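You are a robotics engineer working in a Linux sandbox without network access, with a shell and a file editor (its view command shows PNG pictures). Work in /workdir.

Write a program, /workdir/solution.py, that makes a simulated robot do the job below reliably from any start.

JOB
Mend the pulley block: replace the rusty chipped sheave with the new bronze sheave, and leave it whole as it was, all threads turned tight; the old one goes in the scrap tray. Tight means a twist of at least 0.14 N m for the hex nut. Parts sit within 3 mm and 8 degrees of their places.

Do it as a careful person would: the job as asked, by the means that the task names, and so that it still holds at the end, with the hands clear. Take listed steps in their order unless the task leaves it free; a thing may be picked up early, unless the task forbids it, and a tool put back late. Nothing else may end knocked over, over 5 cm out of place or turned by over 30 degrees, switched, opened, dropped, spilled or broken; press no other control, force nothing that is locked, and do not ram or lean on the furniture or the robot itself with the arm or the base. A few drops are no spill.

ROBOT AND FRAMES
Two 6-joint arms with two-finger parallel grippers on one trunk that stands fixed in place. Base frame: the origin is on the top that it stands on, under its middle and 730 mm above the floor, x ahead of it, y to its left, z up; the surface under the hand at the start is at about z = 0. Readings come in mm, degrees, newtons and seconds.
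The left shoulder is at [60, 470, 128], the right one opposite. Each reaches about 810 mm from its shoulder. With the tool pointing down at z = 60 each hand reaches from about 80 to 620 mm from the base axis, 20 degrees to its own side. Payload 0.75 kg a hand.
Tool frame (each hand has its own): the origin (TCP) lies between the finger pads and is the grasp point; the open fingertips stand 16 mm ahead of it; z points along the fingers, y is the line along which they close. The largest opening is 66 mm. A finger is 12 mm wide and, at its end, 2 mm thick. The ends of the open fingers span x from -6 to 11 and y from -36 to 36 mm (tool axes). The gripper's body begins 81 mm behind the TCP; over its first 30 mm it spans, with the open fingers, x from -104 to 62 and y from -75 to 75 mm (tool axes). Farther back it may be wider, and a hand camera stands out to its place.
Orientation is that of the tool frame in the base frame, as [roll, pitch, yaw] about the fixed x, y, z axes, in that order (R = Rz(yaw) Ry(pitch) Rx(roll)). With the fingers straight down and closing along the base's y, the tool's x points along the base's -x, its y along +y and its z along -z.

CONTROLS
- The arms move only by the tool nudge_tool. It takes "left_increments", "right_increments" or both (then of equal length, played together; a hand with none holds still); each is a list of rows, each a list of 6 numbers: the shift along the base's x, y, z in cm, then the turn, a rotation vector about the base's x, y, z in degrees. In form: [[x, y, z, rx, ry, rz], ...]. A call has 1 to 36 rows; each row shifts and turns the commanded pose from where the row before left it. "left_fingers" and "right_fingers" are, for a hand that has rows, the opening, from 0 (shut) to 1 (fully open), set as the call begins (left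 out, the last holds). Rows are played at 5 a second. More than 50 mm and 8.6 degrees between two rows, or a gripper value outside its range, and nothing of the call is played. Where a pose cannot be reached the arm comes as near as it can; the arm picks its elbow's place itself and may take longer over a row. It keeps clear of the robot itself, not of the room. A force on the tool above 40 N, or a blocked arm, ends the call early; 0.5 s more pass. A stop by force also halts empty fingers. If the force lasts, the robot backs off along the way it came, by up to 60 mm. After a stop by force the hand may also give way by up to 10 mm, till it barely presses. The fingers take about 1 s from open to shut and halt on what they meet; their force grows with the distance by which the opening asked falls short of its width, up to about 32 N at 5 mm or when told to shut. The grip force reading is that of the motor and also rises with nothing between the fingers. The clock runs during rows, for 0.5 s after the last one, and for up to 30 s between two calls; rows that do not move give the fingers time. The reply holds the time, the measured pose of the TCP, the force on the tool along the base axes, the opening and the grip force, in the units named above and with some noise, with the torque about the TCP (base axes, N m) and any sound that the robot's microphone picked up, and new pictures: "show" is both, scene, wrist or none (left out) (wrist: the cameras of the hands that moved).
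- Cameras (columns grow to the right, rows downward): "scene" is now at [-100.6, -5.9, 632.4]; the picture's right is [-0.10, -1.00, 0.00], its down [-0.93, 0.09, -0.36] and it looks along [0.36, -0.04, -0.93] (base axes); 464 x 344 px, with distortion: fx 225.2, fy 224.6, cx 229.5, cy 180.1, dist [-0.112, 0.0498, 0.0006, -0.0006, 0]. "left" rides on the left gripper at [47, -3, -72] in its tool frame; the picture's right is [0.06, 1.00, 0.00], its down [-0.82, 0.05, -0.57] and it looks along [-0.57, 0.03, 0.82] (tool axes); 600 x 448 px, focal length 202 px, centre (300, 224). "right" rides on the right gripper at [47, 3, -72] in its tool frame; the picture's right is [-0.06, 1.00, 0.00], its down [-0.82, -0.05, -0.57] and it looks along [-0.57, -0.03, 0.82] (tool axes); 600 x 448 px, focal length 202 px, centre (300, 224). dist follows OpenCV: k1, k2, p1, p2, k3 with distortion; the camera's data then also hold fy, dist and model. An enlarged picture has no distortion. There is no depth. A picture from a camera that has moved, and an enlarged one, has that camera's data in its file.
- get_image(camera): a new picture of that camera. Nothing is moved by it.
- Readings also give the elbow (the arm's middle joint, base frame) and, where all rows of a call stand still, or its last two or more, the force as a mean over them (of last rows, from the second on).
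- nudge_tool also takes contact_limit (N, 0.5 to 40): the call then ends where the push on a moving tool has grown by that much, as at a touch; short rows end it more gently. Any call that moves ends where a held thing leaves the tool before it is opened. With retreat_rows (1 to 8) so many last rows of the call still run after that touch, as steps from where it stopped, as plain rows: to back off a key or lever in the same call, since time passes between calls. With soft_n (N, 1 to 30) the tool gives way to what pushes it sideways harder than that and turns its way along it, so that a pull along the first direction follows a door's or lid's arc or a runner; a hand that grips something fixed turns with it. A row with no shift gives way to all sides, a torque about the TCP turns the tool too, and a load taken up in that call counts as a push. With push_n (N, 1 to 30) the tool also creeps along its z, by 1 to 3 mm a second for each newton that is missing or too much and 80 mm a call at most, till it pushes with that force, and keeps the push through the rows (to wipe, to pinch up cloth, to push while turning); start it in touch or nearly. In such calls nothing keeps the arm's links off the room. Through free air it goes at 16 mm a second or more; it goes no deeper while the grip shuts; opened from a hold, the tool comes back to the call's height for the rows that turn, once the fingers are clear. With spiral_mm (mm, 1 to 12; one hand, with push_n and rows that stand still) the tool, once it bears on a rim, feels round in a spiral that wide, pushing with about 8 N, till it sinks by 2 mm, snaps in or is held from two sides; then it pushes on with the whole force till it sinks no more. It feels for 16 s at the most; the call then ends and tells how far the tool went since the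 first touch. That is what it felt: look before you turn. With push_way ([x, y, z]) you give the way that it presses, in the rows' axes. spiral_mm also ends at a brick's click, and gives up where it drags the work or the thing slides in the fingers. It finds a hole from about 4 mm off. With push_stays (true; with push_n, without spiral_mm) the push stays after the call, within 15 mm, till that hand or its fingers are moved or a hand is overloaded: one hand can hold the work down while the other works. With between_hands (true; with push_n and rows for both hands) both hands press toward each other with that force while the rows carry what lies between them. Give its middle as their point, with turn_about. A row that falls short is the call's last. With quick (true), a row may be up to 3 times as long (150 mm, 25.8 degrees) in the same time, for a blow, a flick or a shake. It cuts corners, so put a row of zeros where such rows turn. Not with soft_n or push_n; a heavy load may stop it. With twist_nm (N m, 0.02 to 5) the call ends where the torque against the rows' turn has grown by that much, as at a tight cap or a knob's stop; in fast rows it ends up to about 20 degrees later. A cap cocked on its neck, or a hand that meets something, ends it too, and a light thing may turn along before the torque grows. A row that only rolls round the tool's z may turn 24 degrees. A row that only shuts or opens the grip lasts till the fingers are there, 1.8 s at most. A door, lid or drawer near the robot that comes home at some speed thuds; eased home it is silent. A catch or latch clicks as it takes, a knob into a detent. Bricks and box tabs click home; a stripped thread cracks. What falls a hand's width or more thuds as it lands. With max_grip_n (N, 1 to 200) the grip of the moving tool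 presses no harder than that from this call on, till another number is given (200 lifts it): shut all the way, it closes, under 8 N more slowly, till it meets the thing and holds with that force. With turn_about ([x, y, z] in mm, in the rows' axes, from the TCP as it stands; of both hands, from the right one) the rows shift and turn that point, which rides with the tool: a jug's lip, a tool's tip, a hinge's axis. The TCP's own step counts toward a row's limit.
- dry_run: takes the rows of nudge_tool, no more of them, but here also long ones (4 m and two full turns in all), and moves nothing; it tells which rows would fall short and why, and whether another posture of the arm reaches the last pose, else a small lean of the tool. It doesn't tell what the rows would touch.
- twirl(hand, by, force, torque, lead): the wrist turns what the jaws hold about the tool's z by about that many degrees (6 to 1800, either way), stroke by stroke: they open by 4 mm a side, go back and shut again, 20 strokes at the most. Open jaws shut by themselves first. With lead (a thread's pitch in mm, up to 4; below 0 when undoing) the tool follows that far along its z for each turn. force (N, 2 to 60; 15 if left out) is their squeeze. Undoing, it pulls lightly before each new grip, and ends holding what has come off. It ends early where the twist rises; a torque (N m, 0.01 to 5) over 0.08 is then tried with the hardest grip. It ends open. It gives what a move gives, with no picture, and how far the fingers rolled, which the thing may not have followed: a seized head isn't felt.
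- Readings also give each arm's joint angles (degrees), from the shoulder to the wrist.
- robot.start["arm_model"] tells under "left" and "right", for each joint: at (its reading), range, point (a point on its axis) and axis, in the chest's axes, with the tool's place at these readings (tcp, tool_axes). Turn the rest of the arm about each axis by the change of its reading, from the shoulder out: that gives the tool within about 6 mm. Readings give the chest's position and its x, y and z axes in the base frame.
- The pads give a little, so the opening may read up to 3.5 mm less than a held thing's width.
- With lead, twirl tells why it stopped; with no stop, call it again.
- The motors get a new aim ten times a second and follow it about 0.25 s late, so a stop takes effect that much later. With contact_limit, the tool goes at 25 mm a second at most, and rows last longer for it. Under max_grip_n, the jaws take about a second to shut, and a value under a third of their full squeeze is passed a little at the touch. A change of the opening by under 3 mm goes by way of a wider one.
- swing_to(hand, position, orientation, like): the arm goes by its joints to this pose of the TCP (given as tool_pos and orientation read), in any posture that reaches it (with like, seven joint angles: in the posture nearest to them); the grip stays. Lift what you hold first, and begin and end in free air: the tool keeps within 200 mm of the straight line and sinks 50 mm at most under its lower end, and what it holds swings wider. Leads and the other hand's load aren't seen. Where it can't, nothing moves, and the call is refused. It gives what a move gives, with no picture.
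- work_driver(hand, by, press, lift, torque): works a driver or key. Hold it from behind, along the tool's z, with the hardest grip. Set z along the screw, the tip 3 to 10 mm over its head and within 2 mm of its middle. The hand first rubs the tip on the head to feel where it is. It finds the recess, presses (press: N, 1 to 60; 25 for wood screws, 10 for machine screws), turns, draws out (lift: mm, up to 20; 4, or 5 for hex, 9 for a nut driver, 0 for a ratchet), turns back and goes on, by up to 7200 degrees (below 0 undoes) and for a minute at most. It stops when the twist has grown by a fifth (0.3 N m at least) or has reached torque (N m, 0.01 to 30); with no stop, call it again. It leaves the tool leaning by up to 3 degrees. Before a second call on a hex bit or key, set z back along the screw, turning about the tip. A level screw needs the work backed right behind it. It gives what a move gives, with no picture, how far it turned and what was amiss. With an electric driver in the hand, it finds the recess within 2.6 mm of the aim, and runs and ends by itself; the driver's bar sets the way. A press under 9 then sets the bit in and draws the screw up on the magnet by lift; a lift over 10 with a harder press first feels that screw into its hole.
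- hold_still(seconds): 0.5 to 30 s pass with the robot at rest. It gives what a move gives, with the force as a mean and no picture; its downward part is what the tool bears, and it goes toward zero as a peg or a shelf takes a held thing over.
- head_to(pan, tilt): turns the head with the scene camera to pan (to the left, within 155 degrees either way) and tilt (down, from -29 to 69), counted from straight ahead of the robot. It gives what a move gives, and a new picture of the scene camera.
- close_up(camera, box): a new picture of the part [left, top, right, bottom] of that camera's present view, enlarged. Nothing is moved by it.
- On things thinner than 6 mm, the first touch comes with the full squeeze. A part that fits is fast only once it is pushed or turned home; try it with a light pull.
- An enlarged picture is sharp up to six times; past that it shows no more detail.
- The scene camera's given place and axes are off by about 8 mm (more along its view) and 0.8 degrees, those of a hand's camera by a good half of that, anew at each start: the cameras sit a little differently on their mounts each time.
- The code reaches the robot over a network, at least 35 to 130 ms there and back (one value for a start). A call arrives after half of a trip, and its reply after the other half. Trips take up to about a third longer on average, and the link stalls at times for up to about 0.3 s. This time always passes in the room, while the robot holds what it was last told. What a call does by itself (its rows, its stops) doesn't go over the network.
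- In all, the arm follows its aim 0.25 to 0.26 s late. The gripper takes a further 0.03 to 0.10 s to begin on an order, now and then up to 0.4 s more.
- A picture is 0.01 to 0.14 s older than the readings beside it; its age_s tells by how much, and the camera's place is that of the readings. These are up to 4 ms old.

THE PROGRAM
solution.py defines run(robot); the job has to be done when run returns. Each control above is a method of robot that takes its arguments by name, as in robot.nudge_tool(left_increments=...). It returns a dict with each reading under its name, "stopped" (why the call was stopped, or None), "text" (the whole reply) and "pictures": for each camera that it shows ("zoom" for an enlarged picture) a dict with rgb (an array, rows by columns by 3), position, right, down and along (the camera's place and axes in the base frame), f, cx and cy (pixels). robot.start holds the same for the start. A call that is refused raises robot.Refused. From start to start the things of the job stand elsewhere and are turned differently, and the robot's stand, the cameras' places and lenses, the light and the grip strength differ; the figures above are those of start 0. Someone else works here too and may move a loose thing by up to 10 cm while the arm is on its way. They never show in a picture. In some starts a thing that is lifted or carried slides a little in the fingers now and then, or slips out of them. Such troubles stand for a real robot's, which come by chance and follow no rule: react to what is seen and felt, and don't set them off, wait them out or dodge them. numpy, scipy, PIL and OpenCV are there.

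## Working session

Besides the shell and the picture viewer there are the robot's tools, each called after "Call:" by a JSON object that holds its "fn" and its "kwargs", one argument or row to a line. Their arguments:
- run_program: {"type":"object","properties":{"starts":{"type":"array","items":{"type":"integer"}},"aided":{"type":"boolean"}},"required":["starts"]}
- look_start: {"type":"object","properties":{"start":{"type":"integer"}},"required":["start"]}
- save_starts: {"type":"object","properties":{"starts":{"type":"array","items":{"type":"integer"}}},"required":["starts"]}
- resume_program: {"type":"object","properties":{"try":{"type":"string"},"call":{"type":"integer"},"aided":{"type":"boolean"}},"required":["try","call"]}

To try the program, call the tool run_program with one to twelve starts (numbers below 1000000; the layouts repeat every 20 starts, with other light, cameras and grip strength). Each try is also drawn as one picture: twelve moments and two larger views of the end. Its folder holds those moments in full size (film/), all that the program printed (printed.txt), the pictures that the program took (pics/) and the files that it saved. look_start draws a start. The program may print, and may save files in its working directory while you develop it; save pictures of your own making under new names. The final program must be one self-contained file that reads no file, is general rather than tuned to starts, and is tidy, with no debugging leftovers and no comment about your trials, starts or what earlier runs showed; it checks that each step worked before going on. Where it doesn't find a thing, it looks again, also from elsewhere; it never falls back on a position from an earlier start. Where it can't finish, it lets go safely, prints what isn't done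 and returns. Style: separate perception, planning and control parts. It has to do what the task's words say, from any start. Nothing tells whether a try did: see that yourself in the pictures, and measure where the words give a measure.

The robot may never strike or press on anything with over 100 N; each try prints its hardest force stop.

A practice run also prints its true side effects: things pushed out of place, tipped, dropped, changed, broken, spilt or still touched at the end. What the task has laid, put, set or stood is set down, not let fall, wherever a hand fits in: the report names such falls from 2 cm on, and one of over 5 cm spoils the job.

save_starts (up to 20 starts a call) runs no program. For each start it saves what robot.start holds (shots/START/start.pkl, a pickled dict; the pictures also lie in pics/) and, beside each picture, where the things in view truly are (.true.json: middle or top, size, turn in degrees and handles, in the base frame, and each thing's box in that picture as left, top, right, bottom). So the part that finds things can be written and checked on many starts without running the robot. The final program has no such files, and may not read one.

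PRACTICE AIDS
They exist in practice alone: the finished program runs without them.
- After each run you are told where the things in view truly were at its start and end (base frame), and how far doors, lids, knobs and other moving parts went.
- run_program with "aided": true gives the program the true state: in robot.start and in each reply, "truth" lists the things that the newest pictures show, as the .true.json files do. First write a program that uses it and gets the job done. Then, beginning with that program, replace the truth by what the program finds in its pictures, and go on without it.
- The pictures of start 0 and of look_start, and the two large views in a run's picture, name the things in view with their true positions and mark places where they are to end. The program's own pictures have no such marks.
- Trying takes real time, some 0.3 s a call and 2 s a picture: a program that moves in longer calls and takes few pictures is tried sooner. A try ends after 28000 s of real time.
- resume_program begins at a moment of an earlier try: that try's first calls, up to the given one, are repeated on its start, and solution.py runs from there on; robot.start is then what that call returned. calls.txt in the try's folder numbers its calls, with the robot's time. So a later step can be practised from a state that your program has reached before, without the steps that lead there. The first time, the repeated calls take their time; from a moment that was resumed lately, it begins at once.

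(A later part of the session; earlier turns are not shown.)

```bash
cd /workdir; cat src/00_header.py src/10_geometry.py src/20_vision.py
```

```text
"""Mends a pulley block: takes it apart, scraps its rusty sheave, fits the bronze one and screws it together again.

Perception fits outlines of the parts to the pictures. Planning chooses hands, headings, routes and free
spots. Control moves the soft arms by sight and touch. The job ties them together and repeats a step that fails.
"""
import cv2
import numpy as np
from scipy.optimize import least_squares
from scipy.spatial.transform import Rotation


class Trouble(Exception):
    """A step of the job did not work."""


# ======================================================================================
# Geometry and kinematics (mm; angles in radians unless a name or docstring says degrees)
# ======================================================================================

DEG = np.pi / 180
UP = np.array([0.0, 0.0, 1.0])
JOINTS = [0, 1, 3, 4, 5, 6]  # the six real joints among the seven readings


def exp_rot(vector):
    return Rotation.from_rotvec(vector).as_matrix()


def log_rot(matrix):
    return Rotation.from_matrix(matrix).as_rotvec()


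def shortest_turn(a, b):
    """The rotation vector that takes the unit vector a to b."""
    axis = np.cross(a, b)
    sine = np.linalg.norm(axis)
    return axis * np.arctan2(sine, a @ b) / max(sine, 1e-12)


def pose(position=(0, 0, 0), rotation=np.eye(3)):
    result = np.eye(4)
    result[:3, :3] = rotation
    result[:3, 3] = position
    return result


def inverse(frame):
    return pose(-frame[:3, :3].T @ frame[:3, 3], frame[:3, :3].T)


def apply(frame, points):
    return np.asarray(points, float) @ frame[:3, :3].T + frame[:3, 3]


def level(xy, yaw=0.0, z=0.0):
    """Pose of a thing that lies flat."""
    return pose((xy[0], xy[1], z), exp_rot(UP * yaw))


def pointing_down(xy, z, yaw):
    """Tool pose with the fingers down and the tool's x (the camera's side) heading along yaw."""
    return pose((xy[0], xy[1], z), exp_rot(UP * yaw) @ np.diag([1.0, -1.0, -1.0]))


def raised(frame, height):
    return pose(UP * height) @ frame


def backed(tool, way):
    """The tool's pose drawn back along its fingers."""
    return tool @ pose(UP * -way)


def heading(frame):
    return np.arctan2(frame[1, 0], frame[0, 0])


def direction(yaw):
    return np.array([np.cos(yaw), np.sin(yaw)])


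def wrap(angle, period=2 * np.pi):
    return (angle + period / 2) % period - period / 2


def distance(a, b):
    return float(np.linalg.norm(np.asarray(a)[:2] - np.asarray(b)[:2]))


def difference(target, frame):
    """Shift and rotation vector, in base axes, that take frame to target."""
    return np.r_[target[:3, 3] - frame[:3, 3], log_rot(target[:3, :3] @ frame[:3, :3].T)]


def displaced(frame, step):
    return pose(frame[:3, 3] + step[:3], exp_rot(step[3:]) @ frame[:3, :3])


def box_around(frame, half_x, half_y, top):
    return apply(frame, [(x, y, z) for x in (-half_x, half_x) for y in (-half_y, half_y) for z in (0, top)])


def polygon(radius, count):
    return radius * direction(np.arange(count) * 2 * np.pi / count).T


def rectangle(half_x, half_y):
    return np.array([(1, -1), (1, 1), (-1, 1), (-1, -1)]) * (half_x, half_y)


def tilt(frame):
    return np.arccos(min(1.0, abs(frame[2, 2])))


class Chain:
    """Forward and inverse kinematics of one arm."""

    def __init__(self, start, side):
        model = start["arm_model"][side]
        chest = np.array(start["chest position"])
        axes, tool_axes = np.array(model["axis"])[JOINTS], np.array(model["tool_axes"])
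        self.senses = np.r_[np.ones(5), np.sign(axes[5] @ tool_axes[2])]  # the last joint counts about the tool's z
        self.rest = self.angles_of(model["at"])
        self.limits = np.array(model["range"])[JOINTS] * DEG
        self.points = np.array(model["point"])[JOINTS] + chest
        self.axes = axes * (self.senses / np.linalg.norm(axes, axis=1))[:, None]
        self.tool = pose(np.array(model["tcp"]) + chest, exp_rot(log_rot(tool_axes.T)))
        self.shoulder = self.points[1]
        self.hand_length = np.linalg.norm(self.tool[:3, 3] - self.points[4])
        self.length = np.linalg.norm(self.points[2] - self.shoulder) + np.linalg.norm(self.points[4] - self.points[2])

    def angles_of(self, readings):
        return np.array(readings)[JOINTS] * self.senses * DEG

    def forward(self, angles):
        """Tool pose and Jacobian."""
        frame, axes, points = np.eye(4), [], []
        for axis, point, turn in zip(self.axes, self.points, exp_rot(self.axes * (angles - self.rest)[:, None])):
            axes.append(frame[:3, :3] @ axis)
            points.append(apply(frame, point))
            frame = frame @ pose(point - turn @ point, turn)
        frame = frame @ self.tool
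        return frame, np.vstack([np.cross(axes, frame[:3, 3] - points).T, np.transpose(axes)])

    def solve(self, target, seed):
        """Joint angles near seed that reach target, or None."""
        angles = np.array(seed, float)
        for _ in range(60):
            frame, jacobian = self.forward(angles)
            step = np.linalg.lstsq(jacobian, difference(target, frame), rcond=None)[0]
            size = np.abs(step).max()
            if size < 1e-6:
                return angles
            angles += step * min(1.0, 0.3 / size)
        return None

    def allows(self, angles):
        margin = np.array([3, 3, 6, 3, 3, 2]) * DEG
        return ((angles > self.limits[:, 0] + margin) & (angles < self.limits[:, 1] - margin)).all()

    def spare_reach(self, target):
        """How much farther the wrist could go from the shoulder with the tool at target."""
        wrist = target[:3, 3] - target[:3, 2] * self.hand_length
        return self.length - np.linalg.norm(wrist - self.shoulder)


# ======================================================================================
# Perception: pictures, outlines of the parts, and fitting the one to the other
# ======================================================================================

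# How an edge shows: by colour weights whose sum is higher inside it, or by any change of colour.
RED, GREY, DARK, ANY = np.float32([(1, -1.15, 0), (-1, 0, 1), (-0.33, -0.34, -0.33), (0, 0, 0)])
HUE_STRESS = np.float32(3 * np.eye(3) - 2 / 3)  # a change of hue counts thrice as much as one of shade


class View:
    """One picture with its camera's data."""

    def __init__(self, picture):
        self.rgb = picture["rgb"].astype(np.float32)
        self.size = np.array(self.rgb.shape[1::-1])
        self.focal = np.array([picture["f"], picture.get("fy", picture["f"])], float)
        self.centre = np.array([picture["cx"], picture["cy"]]) - 0.5
        self.dist = picture.get("dist")
        axes = np.array([picture["right"], picture["down"], picture["along"]]).T
        self.camera = pose(picture["position"], exp_rot(log_rot(axes)))
        self.hidden = np.zeros(self.rgb.shape[:2], np.uint8)
        self._blurred = {}

    def pixels(self, points):
        """Pixels of points given in the camera's frame."""
        flat = points[..., :2] / np.maximum(points[..., 2:], 1.0)
        if self.dist is not None:
            r2 = (flat ** 2).sum(-1, keepdims=True)
            flat = flat * (1 + self.dist[0] * r2 + self.dist[1] * r2 ** 2)
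        return flat * self.focal + self.centre

    def project(self, points):
        """Pixels of points given in the base frame."""
        return self.pixels(apply(inverse(self.camera), points))

    def sample(self, pixels, blur=1.0):
        blur = round(blur, 1)
        if blur not in self._blurred:
            self._blurred[blur] = cv2.GaussianBlur(self.rgb, (0, 0), blur)
        return cv2.remap(self._blurred[blur], pixels.astype(np.float32), None, cv2.INTER_LINEAR,
                         borderMode=cv2.BORDER_REPLICATE)

    def remove_shading(self):
        """Leaves the colours, but makes shadows and highlights equally bright."""
        shades = cv2.GaussianBlur(self.rgb, (0, 0), 1.0) + 8
        self.rgb, self._blurred = 130 * shades / shades.mean(-1, keepdims=True), {}

    def hide(self, polygon, margin=3):
        """Marks a part of the picture as covered by something nearer."""
        corners = np.clip(polygon, -20000, 20000).astype(np.int32).reshape(1, -1, 2)
        cv2.fillPoly(self.hidden, corners, 1)
        cv2.polylines(self.hidden, corners, True, 1, 2 * margin)

    def hide_behind(self, points):
        self.hide(cv2.convexHull(self.project(points).astype(np.float32)))

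    def shows(self, pixels):
        index = np.clip(np.round(pixels), 0, self.size - 1).astype(int)
        inside = ((pixels > 3) & (pixels < self.size - 4)).all(-1)
        return inside & (self.hidden[index[..., 1], index[..., 0]] == 0)


class Outline:
    """Points along a part's edges, in the part's frame.

    Edges run anticlockwise about their face; slack is how far (mm) an edge may lie off.
    """

    def __init__(self, least_share=0.55):
        self.least_share = least_share  # of the points that must meet an edge for the part to count as seen
        self.points, self.tangents = np.zeros((0, 3)), np.zeros((0, 3))
        self.looks, self.slack = np.zeros((0, 3), np.float32), np.zeros(0)

    def add(self, points, tangents, look, slack=0.05, keep=None):
        if keep is not None:
            chosen = keep(points)
            points, tangents = points[chosen], tangents[chosen]
        self.points = np.vstack([self.points, points])
        self.tangents = np.vstack([self.tangents, tangents])
        self.looks = np.vstack([self.looks, np.tile(look, (len(points), 1))])
        self.slack = np.append(self.slack, [slack] * len(points))

    def line(self, a, b, look, step=2.0, trim=1.5, **options):
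        a, b = np.array(a, float), np.array(b, float)
        length = np.linalg.norm(b - a)
        along = np.linspace(trim, length - trim, max(2, int(length / step)))[:, None]
        self.add(a + along * (b - a) / length, np.tile((b - a) / length, (len(along), 1)), look, **options)

    def circle(self, centre, radius, look, count=24, **options):
        angle = np.arange(count) * 2 * np.pi / count
        cos, sin, zero = np.cos(angle), np.sin(angle), np.zeros(count)
        self.add(np.array(centre) + radius * np.c_[cos, sin, zero], np.c_[-sin, cos, zero], look, **options)

    def thin_out(self, count):
        every = max(1, len(self.points) // count)
        self.points, self.tangents = self.points[::every], self.tangents[::every]
        self.looks, self.slack = self.looks[::every], self.slack[::every]

    def in_view(self, view, relative):
        """Pixels, outward unit normals and pixels per mm, for the part at `relative` in the camera's frame."""
        points = apply(relative, self.points)
        pixels = view.pixels(points)
        along = view.pixels(apply(relative, self.points + 0.1 * self.tangents)) - pixels
        along /= np.linalg.norm(along, axis=1)[:, None] + 1e-9
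        return pixels, np.c_[-along[:, 1], along[:, 0]], view.focal[0] / np.maximum(points[:, 2], 1.0)

    def contrast(self, view, pixels, across, blur):
        """How strongly each edge shows at pixels (candidates x points x 2), over +- across."""
        change = view.sample(pixels - across, blur) - view.sample(pixels + across, blur)
        stressed = cv2.transform(change, HUE_STRESS)
        return np.where(self.looks.any(1), np.einsum("cpk,pk->cp", change, self.looks),
                        np.sqrt(np.einsum("cpk,cpk->cp", stressed, stressed) / 3))


def placement_scores(view, outline, relative, offsets, tolerance):
    """For each of the part's poses relative @ offsets, how well its edges meet the picture's."""
    _, normals, scale = outline.in_view(view, relative)
    reach = max(1.0, tolerance * np.median(scale))
    scores = []
    for batch in np.array_split(relative @ offsets, len(offsets) // 2000 + 1):
        pixels = view.pixels(outline.points @ batch[:, :3, :3].transpose(0, 2, 1) + batch[:, None, :3, 3])
        steps = outline.contrast(view, pixels, normals * reach, max(1.0, reach / 2))
        scores.append((np.tanh(steps / 25) * view.shows(pixels)).mean(1))
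    return np.concatenate(scores)


def best_placement(view, outline, relative, offsets, tolerance):
    return offsets[placement_scores(view, outline, relative, offsets, tolerance).argmax()]


def offset_grid(span, step, yaws=(0.0,), heights=(0.0,)):
    shifts = np.arange(-round(span / step), round(span / step) + 1) * step
    x, y, z, yaw = (axis.ravel() for axis in np.meshgrid(shifts, shifts, heights, yaws))
    offsets = np.tile(np.eye(4), (len(x), 1, 1))
    offsets[:, :3, :3] = exp_rot(UP * yaw[:, None])
    offsets[:, :3, 3] = np.c_[x, y, z]
    return offsets


def coarse_search(view, shape, relative, doubt, yaw_doubt, height_doubt=0.0, finest=0.8):
    """The offset, in a part's own frame, that best lays its outline on the picture; searched from coarse to fine."""
    found = np.eye(4)
    while True:
        outline = shape(inverse(relative @ found)[:3, 3])
        radius = np.linalg.norm(outline.points[:, :2], axis=1).max()
        step = max(finest, min(doubt, radius) / 7)
        yaw_step = min(8 * DEG, 1.5 * step / radius)
        yaws = np.arange(-round(yaw_doubt / yaw_step), round(yaw_doubt / yaw_step) + 1) * yaw_step
        heights = np.arange(-int(height_doubt / step / 3), int(height_doubt / step / 3) + 1) * step * 3
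        found = found @ best_placement(view, outline, relative @ found, offset_grid(doubt, step, yaws, heights), step)
        if step <= finest:
            return found
        doubt, yaw_doubt, height_doubt = 2 * step, min(yaw_doubt, 1.5 * yaw_step), min(height_doubt, 4 * step)


def edge_candidates(view, outline, pixels, normals, span):
    """For each outline point, the offsets (pixels) along its normal of up to three clear edges."""
    offsets = np.arange(-span - 1, span + 1.01, 0.5)
    steps = outline.contrast(view, pixels + offsets[:, None, None] * normals, normals * 0.5, 1.0).T
    before, here, after = steps[:, :-2], steps[:, 1:-1], steps[:, 2:]
    strength = np.where((here >= before) & (here > after) & (here > 2.5), here, 0.0)
    place = offsets[1:-1] + 0.25 * (before - after) / np.minimum(before - 2 * here + after, -1e-6)
    order = np.argsort(-strength, axis=1)[:, :3]
    strength, place = np.take_along_axis(strength, order, 1), np.take_along_axis(place, order, 1)
    return np.where(strength > 0.35 * strength[:, :1], place, 1e3)


class Fit:
    """Robust fit of some parameters, with a Gaussian prior about zero, to the edges in a picture.

    place(parameters) gives the part's pose in the camera's frame, and shape(eye) its outline as
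    seen from a point in its own frame. spans are the search widths (mm) of the successive rounds.
    """

    POINTS_PER_MEASUREMENT = 8.0  # neighbouring edge points share their errors

    def __init__(self, view, shape, place, prior, start, spans):
        self.values = np.array(start, float)
        weight_of_prior = np.linalg.inv(prior)
        nudges = np.diag(np.sqrt(np.diag(prior)) * 1e-3)
        for span in spans:
            relative = place(self.values)
            outline = shape(inverse(relative)[:3, 3])
            pixels, normals, scale = outline.in_view(view, relative)
            shown = view.shows(pixels)
            width = max(2.0, (span + 2 * outline.slack.min()) * np.median(scale))
            candidates = edge_candidates(view, outline, pixels, normals, width)
            slopes = np.transpose([((view.pixels(apply(place(self.values + nudge), outline.points)) - pixels)
                                    * normals).sum(1) / nudge.max() for nudge in nudges])
            noise = np.hypot(0.3, outline.slack * scale)
            change = np.zeros(len(start))
            for softness in (0.6, 0.4, 0.25, 0.2):
                misses = candidates - (slopes @ change)[:, None]
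                miss = np.take_along_axis(misses, np.abs(misses).argmin(1)[:, None], 1)[:, 0]
                trust = shown / (1 + (miss / np.maximum(softness * width, 2 * noise)) ** 2) ** 2
                weights = trust / noise ** 2 / self.POINTS_PER_MEASUREMENT
                information = slopes.T @ (slopes * weights[:, None]) + weight_of_prior
                change += np.linalg.solve(information, slopes.T @ (weights * miss)
                                          - weight_of_prior @ (self.values + change))
            self.values += change
        self.covariance = np.linalg.inv(information)
        self.outline, self.relative = outline, place(self.values)
        self.met = shown & (np.abs(miss) < 3 * noise)
        self.matches = int(self.met.sum())
        self.share = self.matches / max(1, shown.sum())
        self.good = self.matches >= 30 and self.share >= outline.least_share


def fit_level(view, shape, guess, doubt, yaw_doubt, height_doubt):
    """Pose of a part that lies level near guess, with the camera where the view has it; and the fit."""
    relative = inverse(view.camera) @ guess
    found = coarse_search(view, shape, relative, doubt, yaw_doubt, min(doubt, height_doubt))
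    fit = Fit(view, shape, lambda values: relative @ level(values[:2], values[3], values[2]),
              np.diag([doubt, doubt, 12.0, 1.0]) ** 2, np.r_[found[:3, 3], heading(found)], (1.5, 1.0, 0.6, 0.4))
    return view.camera @ fit.relative, fit


def fit_free(view, shape, guess, doubt, yaw_doubt):
    """Pose of a part that lies near guess and may lean, with the camera where the view has it; and the fit."""
    relative = inverse(view.camera) @ guess
    start = relative @ coarse_search(view, shape, relative, doubt, yaw_doubt, doubt)
    prior = np.diag([30.0, 30.0, 30.0, 15 * DEG, 15 * DEG, 4 * yaw_doubt + 1e-3]) ** 2
    fit = max((Fit(view, shape, lambda values: start @ pose(values[:3], exp_rot(values[3:])), prior, np.zeros(6),
                   wide + (1.5, 1.0, 0.6, 0.4)) for wide in ((4.0, 3.0, 2.0), (2.0,))), key=lambda fit: fit.share)
    fit.good &= fit.share > 0.66
    return view.camera @ fit.relative, fit


def attitudes(part):
    """The poses about its own middle in which a fallen part may lie."""
    yaws, pitches = [0.0], range(-70, 71, 10)
    if part.period:
        yaws, pitches = heading(part.pose) + np.arange(-part.period / 2, part.period / 2, 6 * DEG), (-16, 0, 16)
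    leans = [pose(rotation=exp_rot(np.array([roll, pitch, 0]) * DEG)) for roll in range(-70, 71, 10) for pitch in pitches]
    return [level((0, 0), yaw) @ lean @ pose(UP * -part.height / 2) for lean in leans for yaw in yaws if lean[2, 2] > 0.3]


def leaning_guesses(view, part, place, doubt, count):
    """The few poses, leaning or level, in which the part on the table near place best suits the picture."""
    shifts, guesses = offset_grid(doubt, 2.5), []
    for attitude in attitudes(part):
        guess = level(place, 0.0, -part.foot(attitude)) @ attitude
        relative = inverse(view.camera) @ guess
        eye = inverse(relative)[:3, 3]
        if eye[2] > 0.2 * np.linalg.norm(eye):
            outline, offsets = part.outline(eye), inverse(attitude) @ shifts @ attitude
            outline.thin_out(80)
            scores = placement_scores(view, outline, relative, offsets, 2.0)
            guesses.append((scores.max(), guess @ offsets[scores.argmax()]))
    return [guess for _, guess in sorted(guesses, key=lambda pair: -pair[0])[:count]]
```

```bash
cd /workdir; cat src/22_shapes.py src/23_things.py
```

```text
# ---- The parts' outlines as seen from an eye. Each part has its origin in the middle of its underside. ----

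CHEEK_CORNERS = np.array([(66, -13), (66, 13), (30, 29), (-30, 29), (-66, 13), (-66, -13), (-30, -29), (30, -29)])
STRAP_CORNERS = rectangle(61.75, 11.9)
TRAY_CORNERS = rectangle(54.5, 59.5)
NUT_CORNERS = polygon(13.1 / np.sqrt(3), 6)
SHEAVE_SEAT, SHEAVE_HEIGHT, SHEAVE_RADIUS = 7.0, 20.0, 28.0
CHEEK_SEAT, CHEEK_HEIGHT = 28.5, 12.0
NUT_SEAT, NUT_HEIGHT = 40.5, 6.5
STUD_X, STUD_TOP, PIN_TOP = 46.0, 50.8, 39.9
TRAY_FLOOR, TRAY_RIM = 4.0, 21.5
FINGERTIP = 16.0


def sides(corners, eye):
    """Each side of a convex polygon, and how far the eye stands out beyond it."""
    for a, b in zip(corners, np.roll(corners, -1, axis=0)):
        outward = np.array([b[1] - a[1], a[0] - b[0]]) / np.linalg.norm(b - a)
        yield a, b, (eye[:2] - a) @ outward


def seen_past(eye, posts):
    """A test for points that no round upright post (x, radius, bottom, top) hides from the eye."""
    def seen(points):
        clear = np.ones(len(points), bool)
        for x, radius, bottom, top in posts:
            for z in np.linspace(bottom, top, 7):
                ray = points + (eye - points) * ((z - points[:, 2]) / (eye[2] - points[:, 2]))[:, None]
                clear &= (z < points[:, 2] + 1.5) | (np.hypot(ray[:, 0] - x, ray[:, 1]) > radius + 1)
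        return clear
    return seen


def add_cheek(outline, eye, seat, foot):
    """The cheek's edges; on the eye's side, the red ends at the height foot."""
    for a, b, beyond in sides(CHEEK_CORNERS, eye):
        if beyond >= 0:
            outline.line((*a, foot), (*b, foot), RED, slack=0.1 + foot * beyond / eye[2])
        elif a[0] != b[0] or -beyond < 0.35 * (eye[2] - seat):
            outline.line((*a, seat + 4.1), (*b, seat + 4.1), RED)
    for a, b, beyond in sides(STRAP_CORNERS, eye):
        against_red = a[0] != b[0] or -beyond < 0.35 * (eye[2] - seat)
        z = seat + (11.5 if beyond < 0.8 * (eye[2] - seat) else 6.2)  # seen from high up, its side mirrors the red
        outline.line((*a, z), (*b, z), -RED if against_red else ANY, slack=0.05 if beyond < 0 else 0.3)


def add_tips(outline):
    outline.circle((0, 0, PIN_TOP), 4.93, ANY)
    for end in (-1, 1):
        outline.circle((end * STUD_X, 0, STUD_TOP), 3.15, ANY, count=12, slack=0.1)


def closed_block_outline(eye):
    outline = Outline()
    add_cheek(outline, eye, CHEEK_SEAT, 2.5)
    add_tips(outline)
    return outline


def open_block_outline(eye, with_sheave=False):
    outline = Outline()
    posts = [(0, 6, SHEAVE_SEAT, PIN_TOP)] + [(0, SHEAVE_RADIUS, SHEAVE_SEAT, 26)] * with_sheave
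    for end in (-1, 1):
        posts += [(end * STUD_X, 11, SHEAVE_SEAT, CHEEK_SEAT), (end * STUD_X, 4, CHEEK_SEAT, STUD_TOP)]
        posts += [(end * x, 8, 12, 22) for x in (60, 72)]  # the hook's shank, at either end
    seen = seen_past(eye, posts)
    for a, b, beyond in sides(CHEEK_CORNERS, eye):
        z, slack = (6.2, 0.05) if beyond < 0 else (2.5, 0.1 + 2.5 * beyond / eye[2])
        outline.line((*a, z), (*b, z), RED, slack=slack, keep=seen)
    for end in (-1, 1):
        outline.circle((end * STUD_X, 0, CHEEK_SEAT - 0.2), 11, ANY, count=30, keep=seen)
    if with_sheave:
        outline.circle((0, 0, SHEAVE_SEAT + 18.8), SHEAVE_RADIUS, ANY, count=60, slack=0.25, keep=seen)
    add_tips(outline)
    return outline


def block_with_sheave_outline(eye):
    return open_block_outline(eye, with_sheave=True)


def stud_outline(eye):
    outline = Outline(least_share=0.72)
    for radius, z in (3.0, STUD_TOP), (4.0, STUD_TOP - 1):
        outline.circle((0, 0, z), radius, ANY, count=32, slack=0.08)
    return outline


def cheek_outline(eye):
    outline = Outline()
    add_cheek(outline, eye, 0.0, 1.0)
    for x, radius in (-STUD_X, 4.8), (0, 6.85), (STUD_X, 4.8):
        outline.circle((x, 0, CHEEK_HEIGHT), radius, ANY)
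    return outline


def sheave_outline(eye):
    outline = Outline(least_share=0.62)

    def facing(points):
        return points[:, :2] @ eye[:2] > SHEAVE_RADIUS ** 2

    outline.circle((0, 0, 19.0), SHEAVE_RADIUS, ANY, count=90, keep=lambda points: ~facing(points))
    outline.circle((0, 0, 2.2), SHEAVE_RADIUS, ANY, count=90, keep=facing, slack=0.2)
    outline.circle((0, 0, SHEAVE_HEIGHT), 6.4, ANY, count=36)
    return outline


def nut_outline(eye):
    outline = Outline(least_share=0.61)
    for a, b, beyond in sides(NUT_CORNERS, eye):
        outline.line((*a, NUT_HEIGHT), (*b, NUT_HEIGHT), ANY, step=0.7, trim=0.8)
        if beyond > 0.1 * eye[2]:
            outline.line((*a, 0), (*b, 0), ANY, step=1.4, trim=0.8, slack=0.15)
    return outline


def loose_nut_outline(eye):
    outline = nut_outline(eye)
    outline.circle((0, 0, NUT_HEIGHT), 4.3, ANY, count=30)
    return outline


def tray_outline(eye):
    outline = Outline()
    for a, b, beyond in sides(TRAY_CORNERS, eye):
        z, slack = (TRAY_RIM, 0.8) if beyond < 0 else (4.0, 1.0)
        outline.line((*a, z), (*b, z), GREY, trim=12, slack=slack)
    return outline


def finger_corners(opening, side, outer=26.0, inner=40.0):
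    """A finger's silhouette in the tool's frame: down its outer edge, across its tip, up its inner edge."""
    y = opening / 2 - 0.13
    back, near, far = np.array([(8.3, y + 2.0, FINGERTIP), (8.3, y, FINGERTIP), (-1.5, y, FINGERTIP)])
    corners = [back + outer * np.array([0.204, 0.433, -1]), back, near, far, far + inner * np.array([-0.36, 0.101, -1])]
    return np.array(corners) * (1, side, 1)


def fingers_outline(opening):
    outline = Outline()
    for side in (1, -1):
        corners = finger_corners(opening, side)
        for first in (0, 2, 3):
            outline.line(*corners[first:first + 2][::side], DARK, step=0.7 if first == 2 else 1.2, slack=0.0)
    return outline


# ---- The things of the job, and what is known of them ----

class Thing:
    """Something on the table. Its pose is None until it has been seen."""

    name, colour, outline = "", "", None
    corners, height = None, 0.0
    period = np.pi  # the least turn after which it looks the same
    columns = []  # its bulk, roughly, as round uprights (x, y, radius, top)
    pose, mounted = None, False
    fallen = False  # whether it may be leaning, or lying on something

    @property
    def radius(self):
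        return np.linalg.norm(self.corners, axis=1).max()

    def hull(self, frame):
        return apply(frame, [(*corner, z) for corner in self.corners for z in (0, self.height)])

    def foot(self, frame):
        return self.hull(frame)[:, 2].min()

    def surroundings(self, frame, margin):
        return box_around(frame, *(self.corners.max(0) + margin), self.height)


class Tray(Thing):
    name, colour, outline = "scrap tray", "grey", staticmethod(tray_outline)
    corners, height = TRAY_CORNERS, 26.0
    columns = [(*spot, 3, 24) for spot in np.vstack(np.linspace(corners, np.roll(corners, 1, axis=0), 12))]

    def holds(self, part):
        if part.mounted or tilt(part.pose) > 10 * DEG:
            return False
        return (np.abs(apply(inverse(self.pose), part.pose[:3, 3])[:2]) < 32).all()


class Part(Thing):
    """A thing that is taken off the block or put on it. While it is mounted, the block's pose gives its own."""

    width = opening = 0.0  # of the fingers: on it, and to go round it
    grip_height = grip_ahead = 0.0  # of the fingertips above its underside; of its middle along the tool's x
    grip_play = 1.5  # how far off its middle the fingers may shut
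    weight = 0.0  # N
    entry = 0.0  # height of the tips of the posts that it goes over
    holes = [(0.0, 0.0, 0.0)]
    steps_aside = [(0.0, 0.0, 0.0)]  # moves of the tool after which the camera sees past it to its posts

    def __init__(self, name, seat, mounted):
        self.name, self.seat, self.mounted = name, seat, mounted

    @property
    def columns(self):
        return [(x, y, self.corners[:, 1].max(), self.height) for x, y, _ in [(0, 0, 0), *self.holes]]

    @property
    def hover_height(self):
        """From the grasp up to where the fingers are just clear."""
        return self.height + 7 - self.grip_height * (not self.mounted)

    def lose(self):
        """Notes that it is no longer known how the part lies."""
        self.mounted, self.fallen = False, True

    def grasp(self, frame, yaw, pitch=0.0):
        """The tool's pose for gripping the part at frame, heading as near to yaw as its shape allows."""
        turn = yaw - heading(frame)
        if self.period:
            turn -= wrap(turn, self.period)
        tips = pointing_down((0, 0), self.grip_height + 4 * abs(np.sin(pitch)), turn)
        return frame @ tips @ pose(rotation=exp_rot((0, pitch, 0))) @ pose((-self.grip_ahead, 0, -FINGERTIP))


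class Sheave(Part):
    outline, corners, height, period = staticmethod(sheave_outline), polygon(28.5, 16), SHEAVE_HEIGHT, 0.0
    width, opening, grip_height, grip_ahead, weight, entry = 55.2, 66.0, 2.8, 2.5, 3.2, PIN_TOP
    turns_on_seat = (0.0, np.pi)  # the fingers fit only beside the block's long sides

    def __init__(self, name, colour, mounted):
        super().__init__(name, pose(UP * SHEAVE_SEAT), mounted)
        self.colour = colour


class Cheek(Part):
    colour, outline, corners, height = "red", staticmethod(cheek_outline), CHEEK_CORNERS, CHEEK_HEIGHT
    width, opening, grip_height, grip_ahead, weight, entry = 23.7, 40.0, 6.6, 3.0, 3.7, STUD_TOP
    holes = [(-STUD_X, 0.0, 0.0), (STUD_X, 0.0, 0.0)]
    steps_aside = [(-22.0, -66.0, 0.0), (-22.0, 66.0, 0.0)]
    turns_on_seat = (0.0,)

    def __init__(self):
        super().__init__("upper cheek", pose(UP * CHEEK_SEAT), True)


class Nut(Part):
    outline, corners, height, period = staticmethod(loose_nut_outline), NUT_CORNERS, NUT_HEIGHT, 60 * DEG
    width, opening, grip_play, entry = 12.0, 32.0, 0.7, STUD_TOP
    steps_aside = [(-25.0, 0.0, 0.0)]
    PITCH, THREAD = 1.25, 7.5

    def __init__(self, name, end):
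        super().__init__(name, pose((end * STUD_X, 0, NUT_SEAT)), True)
        self.turns_on_seat = np.pi * (end > 0) + np.arange(-90, 91, 30) * DEG  # with the camera over the block
        self.lift = 0.0  # how far up its thread it stands

    def lose(self):
        self.mounted = False

    @property
    def grip_height(self):
        return max(3.1, self.lift + 0.3) if self.mounted else 1.3

    @property
    def height_play(self):
        """How far off that height the fingers may shut."""
        return 0.8 + 0.2 * max(0.0, self.lift)


class Block(Thing):
    """The lower cheek with its hook, studs and pin."""

    name, colour, corners, height = "pulley block", "red", CHEEK_CORNERS, STUD_TOP
    columns = [(end * x, 0, radius, top) for end in (-1, 1) for x, radius, top in
               [(0, 6, PIN_TOP), (STUD_X, 11, CHEEK_SEAT), (STUD_X, 4, STUD_TOP), (68, 8, 22), (84, 8, 22)]]

    def __init__(self, cheek, sheaves):
        self.cheek, self.sheaves = cheek, sheaves

    @property
    def outline(self):
        if self.cheek.mounted:
            return closed_block_outline
        return block_with_sheave_outline if any(sheave.mounted for sheave in self.sheaves) else open_block_outline

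    def place_of(self, part):
        return self.pose @ part.seat if part.mounted else part.pose
```

```bash
cd /workdir; cat src/24_handcam.py src/27_planning.py
```

```text
# ---- Searching the whole table ----

def peaks(places, scores, spacing, count):
    """The best few of these places, no two nearer than spacing."""
    for _ in range(count):
        if scores.max() < 0.12:
            return
        best = places[scores.argmax()]
        yield best
        scores = scores * (np.linalg.norm(places - best, axis=1) > spacing)


class TableMap:
    """A picture laid onto the table, with each cell's colour judged against the wood's."""

    CELL = 2.0
    CORNER = np.array([-40.0, -480.0])
    CELLS = np.stack(np.meshgrid(np.arange(340), np.arange(500), indexing="ij"), -1) * CELL + CORNER

    def __init__(self, view, height):
        points = apply(inverse(view.camera), np.dstack([self.CELLS, np.full(self.CELLS.shape[:2], height)]))
        pixels = view.pixels(points)
        self.seen = view.shows(pixels) & (points[..., 2] > 10)
        shades = np.log(view.sample(pixels, 0.6) + 8)
        within_reach = self.seen & (np.abs(self.CELLS - (250, 0)) < (200, 330)).all(-1)
        wood = np.median(shades[within_reach if within_reach.any() else self.seen], axis=0)
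        red, green, blue = np.moveaxis(shades - wood, -1, 0)
        light = green - cv2.blur(np.clip(green, -0.3, 0.3), (41, 41))
        odd = (np.hypot(red - green, green - blue) > 0.14) | (np.abs(light) > 0.35)
        self.colours = {"red": (red - green > 0.25) & (green - blue < 0.1), "grey": red - blue < -0.17,
                        "rust": (red - green > 0.22) & (green - blue > 0.05),
                        "bronze": (green - blue > 0.22) & (red - green < 0.25)}
        self.bare = self.seen & ~odd
        taken = self.opened(~self.bare, 6)
        paper = self.opened(self.colours["grey"] & (green > 0.1), 16)
        self.room = np.minimum(self.distances(taken), self.distances(paper) - 50)

    def opened(self, mask, width):
        return cv2.morphologyEx(mask.astype(np.uint8), cv2.MORPH_OPEN, np.ones((int(width / self.CELL),) * 2))

    def distances(self, mask):
        return np.minimum(cv2.distanceTransform(1 - mask, cv2.DIST_L2, 5), 500) * self.CELL

    def share_of(self, mask, inner, outer):
        """For each cell, the share of the ring about it that is in mask."""
        offsets = np.arange(-int(outer / self.CELL), int(outer / self.CELL) + 1) * self.CELL
        radii = np.hypot(offsets, offsets[:, None])
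        ring = ((radii >= inner) & (radii <= outer)).astype(np.float32)
        return cv2.filter2D(mask.astype(np.float32), -1, ring / ring.sum())

    def patches(self, thing, count):
        """The middles of the patches most like the thing in colour and size, with wood about them."""
        radius = np.linalg.norm(thing.corners, axis=1).mean() * 0.9
        scores = self.share_of(self.colours[thing.colour] & self.seen, 0, radius)
        scores *= np.maximum(self.share_of(self.bare, radius + 4, radius + 40), 0.7 * thing.fallen)
        scores = cv2.GaussianBlur(scores, (0, 0), 1 + radius / 20)
        return peaks(self.CELLS.reshape(-1, 2), scores.ravel(), radius * 0.7 if thing.fallen else radius + 8, count)

    def at(self, values, points):
        """A map's values at these points."""
        cells = np.round((np.asarray(points)[..., :2] - self.CORNER) / self.CELL).astype(int)
        cells = np.clip(cells, 0, np.array(values.shape) - 1)
        return values[cells[..., 0], cells[..., 1]]

    def room_at(self, points):
        """How far each point is from anything that lies on the table."""
        return self.at(self.room, points)


class Camera:
    """The scene camera; and what all cameras can do."""

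    HEIGHT_DOUBT = 0.0  # how much of an error in its own height shows in the size of things

    def __init__(self, link, name):
        self.link, self.name = link, name
        self.whole = View(link.start["pictures"][name])

    @property
    def pose(self):
        return self.whole.camera

    def prepared(self, view):
        return view

    def picture(self):
        self.whole = View(self.link.call("get_image", camera=self.name)["pictures"][self.name])
        return self.prepared(self.whole)

    def enlarge(self, points):
        """An enlarged picture that holds these points of the base frame."""
        pixels = self.whole.pixels(apply(inverse(self.pose), points))
        middle = (pixels.min(0) + pixels.max(0)) / 2
        low = np.clip(np.minimum(pixels.min(0) - 6, middle - 30), 0, self.whole.size - 60)
        high = np.clip(pixels.max(0) + 6, low + 60, self.whole.size)
        return View(self.link.call("close_up", camera=self.name, box=[int(v) for v in (*low, *high)])["pictures"]["zoom"])

    def look_at(self, points):
        return self.prepared(self.enlarge(points))

    def examine(self, thing, guess, doubt, yaw_doubt, in_front=None):
        """How well the thing is seen to lie level near guess (0 if it is not), and its pose."""
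        view = self.look_at(box_around(guess, thing.radius + doubt, thing.radius + doubt, thing.height))
        if in_front is not None:
            view.hide_behind(in_front)
        if thing.colour == "grey":
            view.remove_shading()
        found, fit = fit_level(view, thing.outline, guess, doubt, min(yaw_doubt, thing.period / 2), self.HEIGHT_DOUBT)
        if isinstance(thing, Tray):  # being nearly square, it is easily mistaken by a quarter turn
            turned = fit_level(view, thing.outline, found @ level((0, 0), np.pi / 2), 8.0, 0.0, self.HEIGHT_DOUBT)
            found, fit = max((found, fit), turned, key=lambda result: result[1].matches)
        eye, ray = view.camera[:3, 3], found[:3, 3] - view.camera[:3, 3]
        return fit.share * fit.good, level(eye + ray * (guess[2, 3] - eye[2]) / ray[2], heading(found), guess[2, 3])

    def examine_fallen(self, part, place):
        """How well the part is seen near place, however it leans (0 if it is not), and its pose."""
        doubt = 0.45 * part.radius
        view = self.look_at(box_around(level(place), part.radius + doubt, part.radius + doubt, 40))
        fits = [fit_free(view, part.outline, guess, 3.0, min(4 * DEG, part.period))
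                for guess in leaning_guesses(view, part, place, doubt, 8)]
        share, found = max(((fit.share * fit.good, found) for found, fit in fits), key=lambda pair: pair[0])
        foot, ray = part.foot(found), found[:3, 3] - view.camera[:3, 3]
        return share, pose(-ray * foot / ray[2] * (foot < 15)) @ found  # near the table, it is taken to touch it

    def small_shapes(self, thing, middle, count):
        """The places about middle, with wood round them, whose edges are most like those of this small thing."""
        view = self.look_at(box_around(level(middle), 125, 125, 0))
        relative = inverse(view.camera) @ level(middle)
        offsets = offset_grid(120, 1.5, np.arange(3) * thing.period / 3)
        places, table = offsets[:, :2, 3] + middle, TableMap(view, 0.0)
        scores = placement_scores(view, thing.outline(inverse(relative)[:3, 3]), relative, offsets, 1.0)
        scores *= table.at(table.share_of(table.bare | ~table.seen, thing.radius + 2, thing.radius + 12), places)
        return peaks(places, scores, 2 * thing.radius, count)

    def sightings(self, view, thing, middle, taken):
        """Examines the place where the thing was, then whatever looks like it."""
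        if thing.pose is not None and not thing.fallen and view.shows(view.project(thing.pose[:3, 3])):
            yield self.examine(thing, thing.pose, 15.0, 30 * DEG)
        if thing.colour:
            places = TableMap(view, thing.height / 2 + 10 * thing.fallen).patches(thing, 6)
        else:
            places = self.small_shapes(thing, middle, 5)
        for place in (place for place in places if view.shows(view.project((*place, 0.0)))):
            if thing.fallen:
                yield self.examine_fallen(thing, place)
            elif all(distance(place, other) > min(25.0, 2 * thing.radius) for other in taken):
                guess = level(place, 0.0 if thing.pose is None else heading(thing.pose))
                yield self.examine(thing, guess, 6 + thing.radius / 4, np.pi)

    def search(self, view, thing, middle, taken):
        """The thing's pose, but none at the places taken; or None. A small thing is looked for about middle only."""
        best = 0.0, None
        for sighting in self.sightings(view, thing, middle, taken):
            best = max(best, sighting, key=lambda result: result[0])
            if best[0] > 0.75:
                break
        return best[1]


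class Scene:
    """What lies where, kept up to date with the scene camera."""

    GAZES = [(0, 62), (30, 55), (-30, 55)]  # the head's pan and tilt, degrees

    def __init__(self, link):
        self.link, self.camera = link, Camera(link, "scene")
        self.old, self.new = Sheave("rusty sheave", "rust", True), Sheave("bronze sheave", "bronze", False)
        self.nuts = [Nut("first nut", 1), Nut("second nut", -1)]
        self.cheek, self.tray = Cheek(), Tray()
        self.block = Block(self.cheek, (self.old, self.new))
        self.table = None

    def loose_parts(self):
        return [part for part in (self.old, self.new, self.cheek, *self.nuts) if not part.mounted]

    def others(self, thing):
        return [other for other in (self.block, self.tray, *self.loose_parts())
                if other is not thing and other.pose is not None]

    def search(self, camera, view, thing, middle):
        """Updates the thing's pose from this camera. Tells whether it was seen."""
        taken = [other.pose[:3, 3] for other in self.others(thing) if other is not self.tray and thing is not self.tray]
        found = camera.search(view, thing, middle, taken)
        if found is not None:
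            thing.pose = found
        return found is not None

    def survey(self, things):
        """Maps the table and looks for these things. Returns those that it does not see."""
        for pan, down in self.GAZES:
            view = self.camera.whole = View(self.link.call("head_to", pan=pan, tilt=down)["pictures"]["scene"])
            if pan == 0:
                self.table = TableMap(view, 0.0)
            things = [thing for thing in things
                      if not self.search(self.camera, view, thing, None if thing.pose is None else thing.pose[:2, 3])]
            if not things:
                break
        return things


# ---- Looking closely ----

class HandCamera(Camera):
    """Finds parts relative to one hand, and learns from them how far the arm's readings are off."""

    HEIGHT_DOUBT = 10.0
    ERROR_PRIOR = np.r_[np.array([0.8, 1.0, 1.2, 3.5, 3.0, 4.0]) * DEG, [3.0] * 3]
    ERROR_PLAY = np.r_[np.array([0.03, 0.03, 0.05, 0.1, 0.1, 0.1]) * DEG, [0.2] * 3]

    def __init__(self, link, arm):
        super().__init__(link, arm.side)
        self.arm = arm
        self.stated_mount = inverse(arm.tool) @ self.whole.camera
        self.mount = self.stated_mount
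        self.covariance = np.diag(self.ERROR_PRIOR ** 2)
        self.last_angles, self.last_load = arm.angles, 0.0
        self.fit_mount(self.whole, offset_grid(9, 0.75, heights=np.arange(-14, 14.1, 2)))

    @property
    def pose(self):
        return self.arm.tool @ self.mount

    def prepared(self, view):
        """Gives the view its true place, and hides the fingers in it."""
        view.camera = self.pose
        for side in (1, -1):
            edge = view.pixels(apply(inverse(self.mount), finger_corners(self.arm.opening, side, 30.0, 75.0)))
            far = 10 * view.focal[0]
            view.hide(np.vstack([edge, edge[-1] + (0, far), edge[0] + (side * far, -0.08 * far)]))
        return view

    def fit_mount(self, view, offsets):
        """Finds where the camera truly sits on the hand, from the outline of the fingers."""
        outline = fingers_outline(self.arm.opening)
        stated = inverse(self.stated_mount)
        offset = best_placement(view, outline, inverse(self.mount), offsets, 1.2)
        start = difference(inverse(self.mount) @ offset, stated)
        fit = Fit(view, lambda eye: outline, lambda values: displaced(stated, values),
                  np.diag(np.r_[3, 3, 5, [0.3 * DEG] * 3] ** 2), start, (2.5, 1.5, 1.0, 0.5, 0.5))
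        if fit.share > 0.7:
            self.mount = inverse(fit.relative)
        return fit.share > 0.7

    def refine_mount(self):
        """Refines the mount by an enlarged picture of the open fingers."""
        view = self.enlarge(apply(self.arm.tool, fingers_outline(self.arm.opening).points))
        if not self.fit_mount(view, offset_grid(2, 0.5, heights=np.arange(-3, 3.1))):
            self.fit_mount(view, offset_grid(9, 0.75, heights=np.arange(-14, 14.1, 2)))

    def doubt_errors(self):
        self.covariance = np.diag(self.ERROR_PRIOR ** 2)

    def reconcile(self, sightings):
        """Corrects the arm's errors so that sightings (joint readings, place in the tool's frame) of a point agree."""
        arm, weight = self.arm, np.linalg.cholesky(np.linalg.inv(self.covariance)).T

        def misses(change):
            places = np.array([apply(arm.tool_at(angles, arm.errors + change), point) for angles, point in sightings])
            return np.r_[weight @ change, (places - places.mean(0) * (1, 1, 0)).ravel() / 0.5]

        result = least_squares(misses, np.zeros(9), x_scale=self.ERROR_PRIOR)
        arm.errors, self.covariance = arm.errors + result.x, np.linalg.inv(result.jac.T @ result.jac)

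    def locate(self, view, shape, guess, doubt, yaw_doubt):
        """Pose of a part that lies level near guess, or None. Also corrects the arm's errors."""
        arm, angles = self.arm, self.arm.angles
        moved = np.abs(angles - self.last_angles)[:5].max() / (8 * DEG) + abs(arm.load - self.last_load)
        covariance = self.covariance + np.diag((self.ERROR_PLAY * (1 + min(4.0, moved))) ** 2)
        jacobian = np.c_[arm.chain.forward(angles)[1], np.eye(6, 3)][:3]
        spread = jacobian @ covariance @ jacobian.T
        found = coarse_search(view, shape, inverse(self.pose) @ guess, doubt, yaw_doubt, 2 * np.sqrt(spread[2, 2]),
                              finest=min(0.8, doubt / 7))
        start = guess @ level(found[:2, 3], heading(found))
        sink = -found[2, 3] * covariance @ jacobian.T @ np.linalg.inv(spread)[2]

        def part(values):
            return start @ level(values[9:11], values[11])

        def place(values):
            return inverse(arm.tool_at(angles, arm.errors + values[:9]) @ self.mount) @ part(values)

        prior = np.diag(np.r_[np.zeros(9), 30.0, 30.0, 3 * yaw_doubt + 1e-4] ** 2)
        prior[:9, :9] = covariance
        spans = (4.0, 3.0, 2.0) * bool(spread[2, 2] > 9) + (1.5, 1.0, 0.6, 0.6)
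        fit = Fit(view, shape, place, prior, np.r_[sink, 0, 0, 0], spans)
        if not fit.good:
            return None
        arm.errors = arm.errors + fit.values[:9]
        self.covariance, self.last_angles, self.last_load = fit.covariance[:9, :9], angles, arm.load
        return part(fit.values)

    @staticmethod
    def locate_fallen(view, shape, guess, doubt, yaw_doubt):
        """Pose of a part that may lean near guess, or None."""
        found, fit = fit_free(view, shape, guess, doubt, yaw_doubt)
        return found if fit.good else None

    def stud(self, guess):
        """Pose of the stud that stands near guess, or None."""
        view = self.look_at(box_around(raised(guess, STUD_TOP), 8, 8, 0))
        relative = inverse(view.camera) @ guess
        offsets = offset_grid(2.4, 0.2)
        scores = placement_scores(view, stud_outline(None), relative, offsets, 0.2)
        fits = [Fit(view, stud_outline, lambda values: relative @ level(values), np.eye(2) * 9, start, (0.4, 0.3))
                for start in peaks(offsets[:, :2, 3], scores / max(scores.max(), 1e-6), 0.7, 4)]
        fit = max(fits, key=lambda fit: fit.share, default=None)
        return view.camera @ fit.relative if fit and fit.good else None

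    def on_stud(self, seat, lift):
        """Pose of the nut that stands about lift above its seat, or None."""
        guess = raised(seat, lift)
        view = self.look_at(box_around(guess, 14, 14, 10))
        relative = inverse(view.camera) @ guess
        offsets = offset_grid(0.4, 0.4, np.arange(-30, 30, 4) * DEG, np.arange(-lift - 1, 10 - lift, 0.7))
        found = best_placement(view, nut_outline(inverse(relative)[:3, 3]), relative, offsets, 0.4)
        fit = Fit(view, nut_outline, lambda values: relative @ level(values[:2], values[3], values[2]),
                  np.diag([0.3, 0.3, 10.0, 1.0]) ** 2, np.r_[found[:3, 3], heading(found)], (0.8, 0.5, 0.3))
        return view.camera @ fit.relative if fit.good else None

    def in_hand(self, part, guess, doubt):
        """Pose, in the tool's frame, of a part that is held about as guess has it; or None."""
        view = self.look_at(part.surroundings(self.arm.tool @ guess, doubt + 2))
        found = guess @ coarse_search(view, part.outline, inverse(self.mount) @ guess, doubt, 0.0, doubt, finest=0.6)
        prior = np.diag([doubt, 1.0, doubt, 2 * DEG, doubt * DEG, 3 * DEG]) ** 2
        fit = max((Fit(view, part.outline, lambda values: inverse(self.mount) @ displaced(guess, values),
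                       prior, start, (doubt / 3, 2.0, 1.2, 0.8, 0.5, 0.4))
                   for start in (difference(found, guess), np.zeros(6), np.eye(6)[2] * 0.7 * doubt)),
                  key=lambda fit: fit.share)
        return displaced(guess, fit.values) if fit.good else None


# ======================================================================================
# Planning: which hand, which heading, which way, and where to lay things down
# ======================================================================================

MAST = np.zeros(2)  # the foot of the scene camera's mast
LOOK_HEIGHT = 88.0  # of the tool, for a first look from above; the fingers clear everything there
CARRY_LOW, CARRY_HIGH = 40.0, STUD_TOP + 13  # of a carried part's underside: over the table, and over the block
ROLL_LIMIT = 166 * DEG


def spare_reach(arm, places):
    """How much farther than to the farthest of these places the arm could work."""
    return min(arm.spare_reach(pointing_down(place, LOOK_HEIGHT, 0.0)) for place in places)


def nearest_hand(hands, places):
    return max(hands, key=lambda hand: spare_reach(hand.arm, places))


def crowding(arm, angles):
    """How far the gripper's body comes too near to the mast, whose foot is wider, or to the arm's own shoulder."""
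    back, *others = apply(arm.chain.forward(angles)[0], [(-80, 0, -95), (0, 45, -95), (0, -45, -95), (18, 0, -95)])
    near_mast = [np.interp(point[2], (114, 140), (71, 56)) - distance(point, MAST) for point in others]
    return max(0.0, *near_mast, 56 - distance(back, MAST), 105 - distance(back, arm.chain.shoulder))


def awkwardness(arm, tool, roll=0.0):
    """How little room the gripper has at this pose, and how far its last joint is from roll."""
    angles = arm.angles_for(tool)
    if angles is None:
        return np.inf
    return abs(angles[5] - roll) + crowding(arm, angles) + 10 * (abs(angles[5]) > ROLL_LIMIT - 10 * DEG)


def handiest(arm, options, tool_for, roll=0.0, hindrance=lambda tool: 0.0):
    """The option whose tool pose is the least awkward."""
    return min(options, key=lambda option: awkwardness(arm, tool_for(option), roll) + hindrance(tool_for(option)))


def finger_hindrance(table, part, tool):
    """How much other things on the table are in the way of fingers that go round the part."""
    beside = apply(tool, [(0, side * (part.width / 2 + 35), 0) for side in (-1, 1)])
    return np.clip(15 - table.room_at(beside), 0, 15).sum() / 4


def clash(scene, part, tool):
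    """How much too near (mm) the gripper, open round the part, comes to the table or to what stands on it."""
    fingers = [(3, side * (part.opening / 2 + 1 + 0.4 * back), FINGERTIP - back)
               for side in (-1, 1) for back in (0, 10, 20, 35)]
    body = [(x, side * (42 + part.opening / 2), -75) for x in np.linspace(-104, 62, 6) for side in np.linspace(-1, 1, 5)]
    points = apply(tool, fingers + body)
    depth = max(0.0, -5 * points[:, 2].min())
    for thing in scene.others(part):
        x, y, z = apply(inverse(thing.pose), points).T
        for column_x, column_y, radius, top in thing.columns:
            depth = max(depth, np.minimum(radius + 20 - np.hypot(x - column_x, y - column_y), 3 * (top + 4 - z)).max())
    return depth


def plan_retrieval(scene, part, hands):
    """The hand that best gets at a fallen part, and its tool's pose in the part's frame."""
    def cost(option):
        hand, grasp = option
        tool = part.pose @ grasp
        stretch = max(0.0, 25 - hand.arm.spare_reach(raised(backed(tool, 20), 20)))
        slopes = 15 * abs(tool[2, 1]) + 10 * tilt(grasp) + 8 * tilt(tool) ** 2
        effort = max(awkwardness(hand.arm, tool), awkwardness(hand.arm, flat @ grasp)) + 3 * (not hand.calibrated)
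        return effort + clash(scene, part, tool) + stretch / 2 + slopes

    flat = level(part.pose[:3, 3], heading(part.pose), CARRY_LOW)
    grasps = [part.grasp(pose(), turn, pitch * DEG) for turn in np.arange(0, 2 * np.pi, part.period or 15 * DEG)
              for pitch in (0, -11, 11, -22, 22)]
    best = min(((hand, grasp) for hand in hands for grasp in grasps), key=cost)
    if cost(best) > 80:
        raise Trouble(f"no hand can get at the {part.name}")
    return best


def roll_range(arm, target):
    """The widest range over which the last joint can turn with the tool at target."""
    angles = arm.angles_for(pointing_down(target[:3, 3], target[2, 3], heading_for(arm, target[:3, 3], 0.0)))
    rolls = np.linspace(-ROLL_LIMIT, ROLL_LIMIT, 67)
    crowded = np.array([angles is not None and crowding(arm, np.r_[angles[:5], roll]) > 0 for roll in rolls])
    ends = np.flatnonzero(np.r_[True, crowded, True])
    widest = np.diff(ends).argmax()
    return rolls[ends[widest]], rolls[ends[widest + 1] - 2]


def heading_for(arm, place, roll):
    """The tool's heading at this place when the last joint is at roll."""
    angles = arm.seed(pointing_down(place, 0.0, 0.0))
    return heading(arm.tool_at(np.r_[angles[:5], roll], arm.errors))


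def within_reach(arm, target):
    """Target, drawn in toward the shoulder if the arm would be nearly stretched."""
    outward = target[:2, 3] - arm.chain.shoulder[:2]
    return level(outward / np.linalg.norm(outward) * min(0.0, arm.spare_reach(target) - 6)) @ target


def carry_height(part, place, block):
    """How high the part's underside must be at this place."""
    x, y, _ = apply(inverse(block.pose), (*place[:2], 0))
    return np.interp(np.hypot(max(0.0, abs(x) - STUD_X), y) - part.radius, (30, 60), (CARRY_HIGH, CARRY_LOW))


def route(arm, end):
    """Points on the tool's way to end: straight, but round the mast and the shoulder, and within reach."""
    start = arm.tool[:3, 3]
    points = np.linspace(start, end, int(distance(start, end) / 15) + 2)
    for post, berth in (MAST, 150.0), (arm.chain.shoulder[:2], 250.0):
        berths = np.min([distance(tip, post) + np.linalg.norm(points - tip, axis=1) / 2 for tip in (start, end)], axis=0)
        outward = points[:, :2] - post
        spread = np.maximum(1.0, np.minimum(berth, berths) / np.linalg.norm(outward, axis=1))
        points[:, :2] = post + outward * spread[:, None]
    return points


def free_spot(scene, part, near, yaw, arms):
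    """A pose on the bare table, close to near and handy for these arms, to lay the part down at."""
    spots = TableMap.CELLS[::4, ::4].reshape(-1, 2)
    footprint = spots[:, None] + apply(level((0, 0), yaw), [(0, 0, 0), *part.holes])[:, :2]
    room = scene.table.room_at(footprint)
    for other in scene.others(part):
        beyond = np.abs((footprint - other.pose[:2, 3]) @ other.pose[:2, :2]) - other.corners.max(0)
        room = np.minimum(room, np.linalg.norm(np.maximum(beyond, 0), axis=-1))
    margin = room.min(1) - part.corners[:, 1].max()
    shortfall = np.maximum(0, 45 - margin) + 5 * np.maximum(0, 28 - margin)
    shortfall += 3 * np.maximum(0, 160 - np.linalg.norm(spots - MAST, axis=1)) + np.maximum(0, 100 - spots[:, 0])
    for arm in arms:
        reach = np.linalg.norm(spots - arm.chain.shoulder[:2], axis=1)
        shortfall += np.maximum(0, reach - 500) / 5 + 4 * np.maximum(0, reach - 555) + np.maximum(0, 300 - reach)
    return level(spots[np.argmin(np.linalg.norm(spots - near[:2], axis=1) + 10 * shortfall)], yaw)
```

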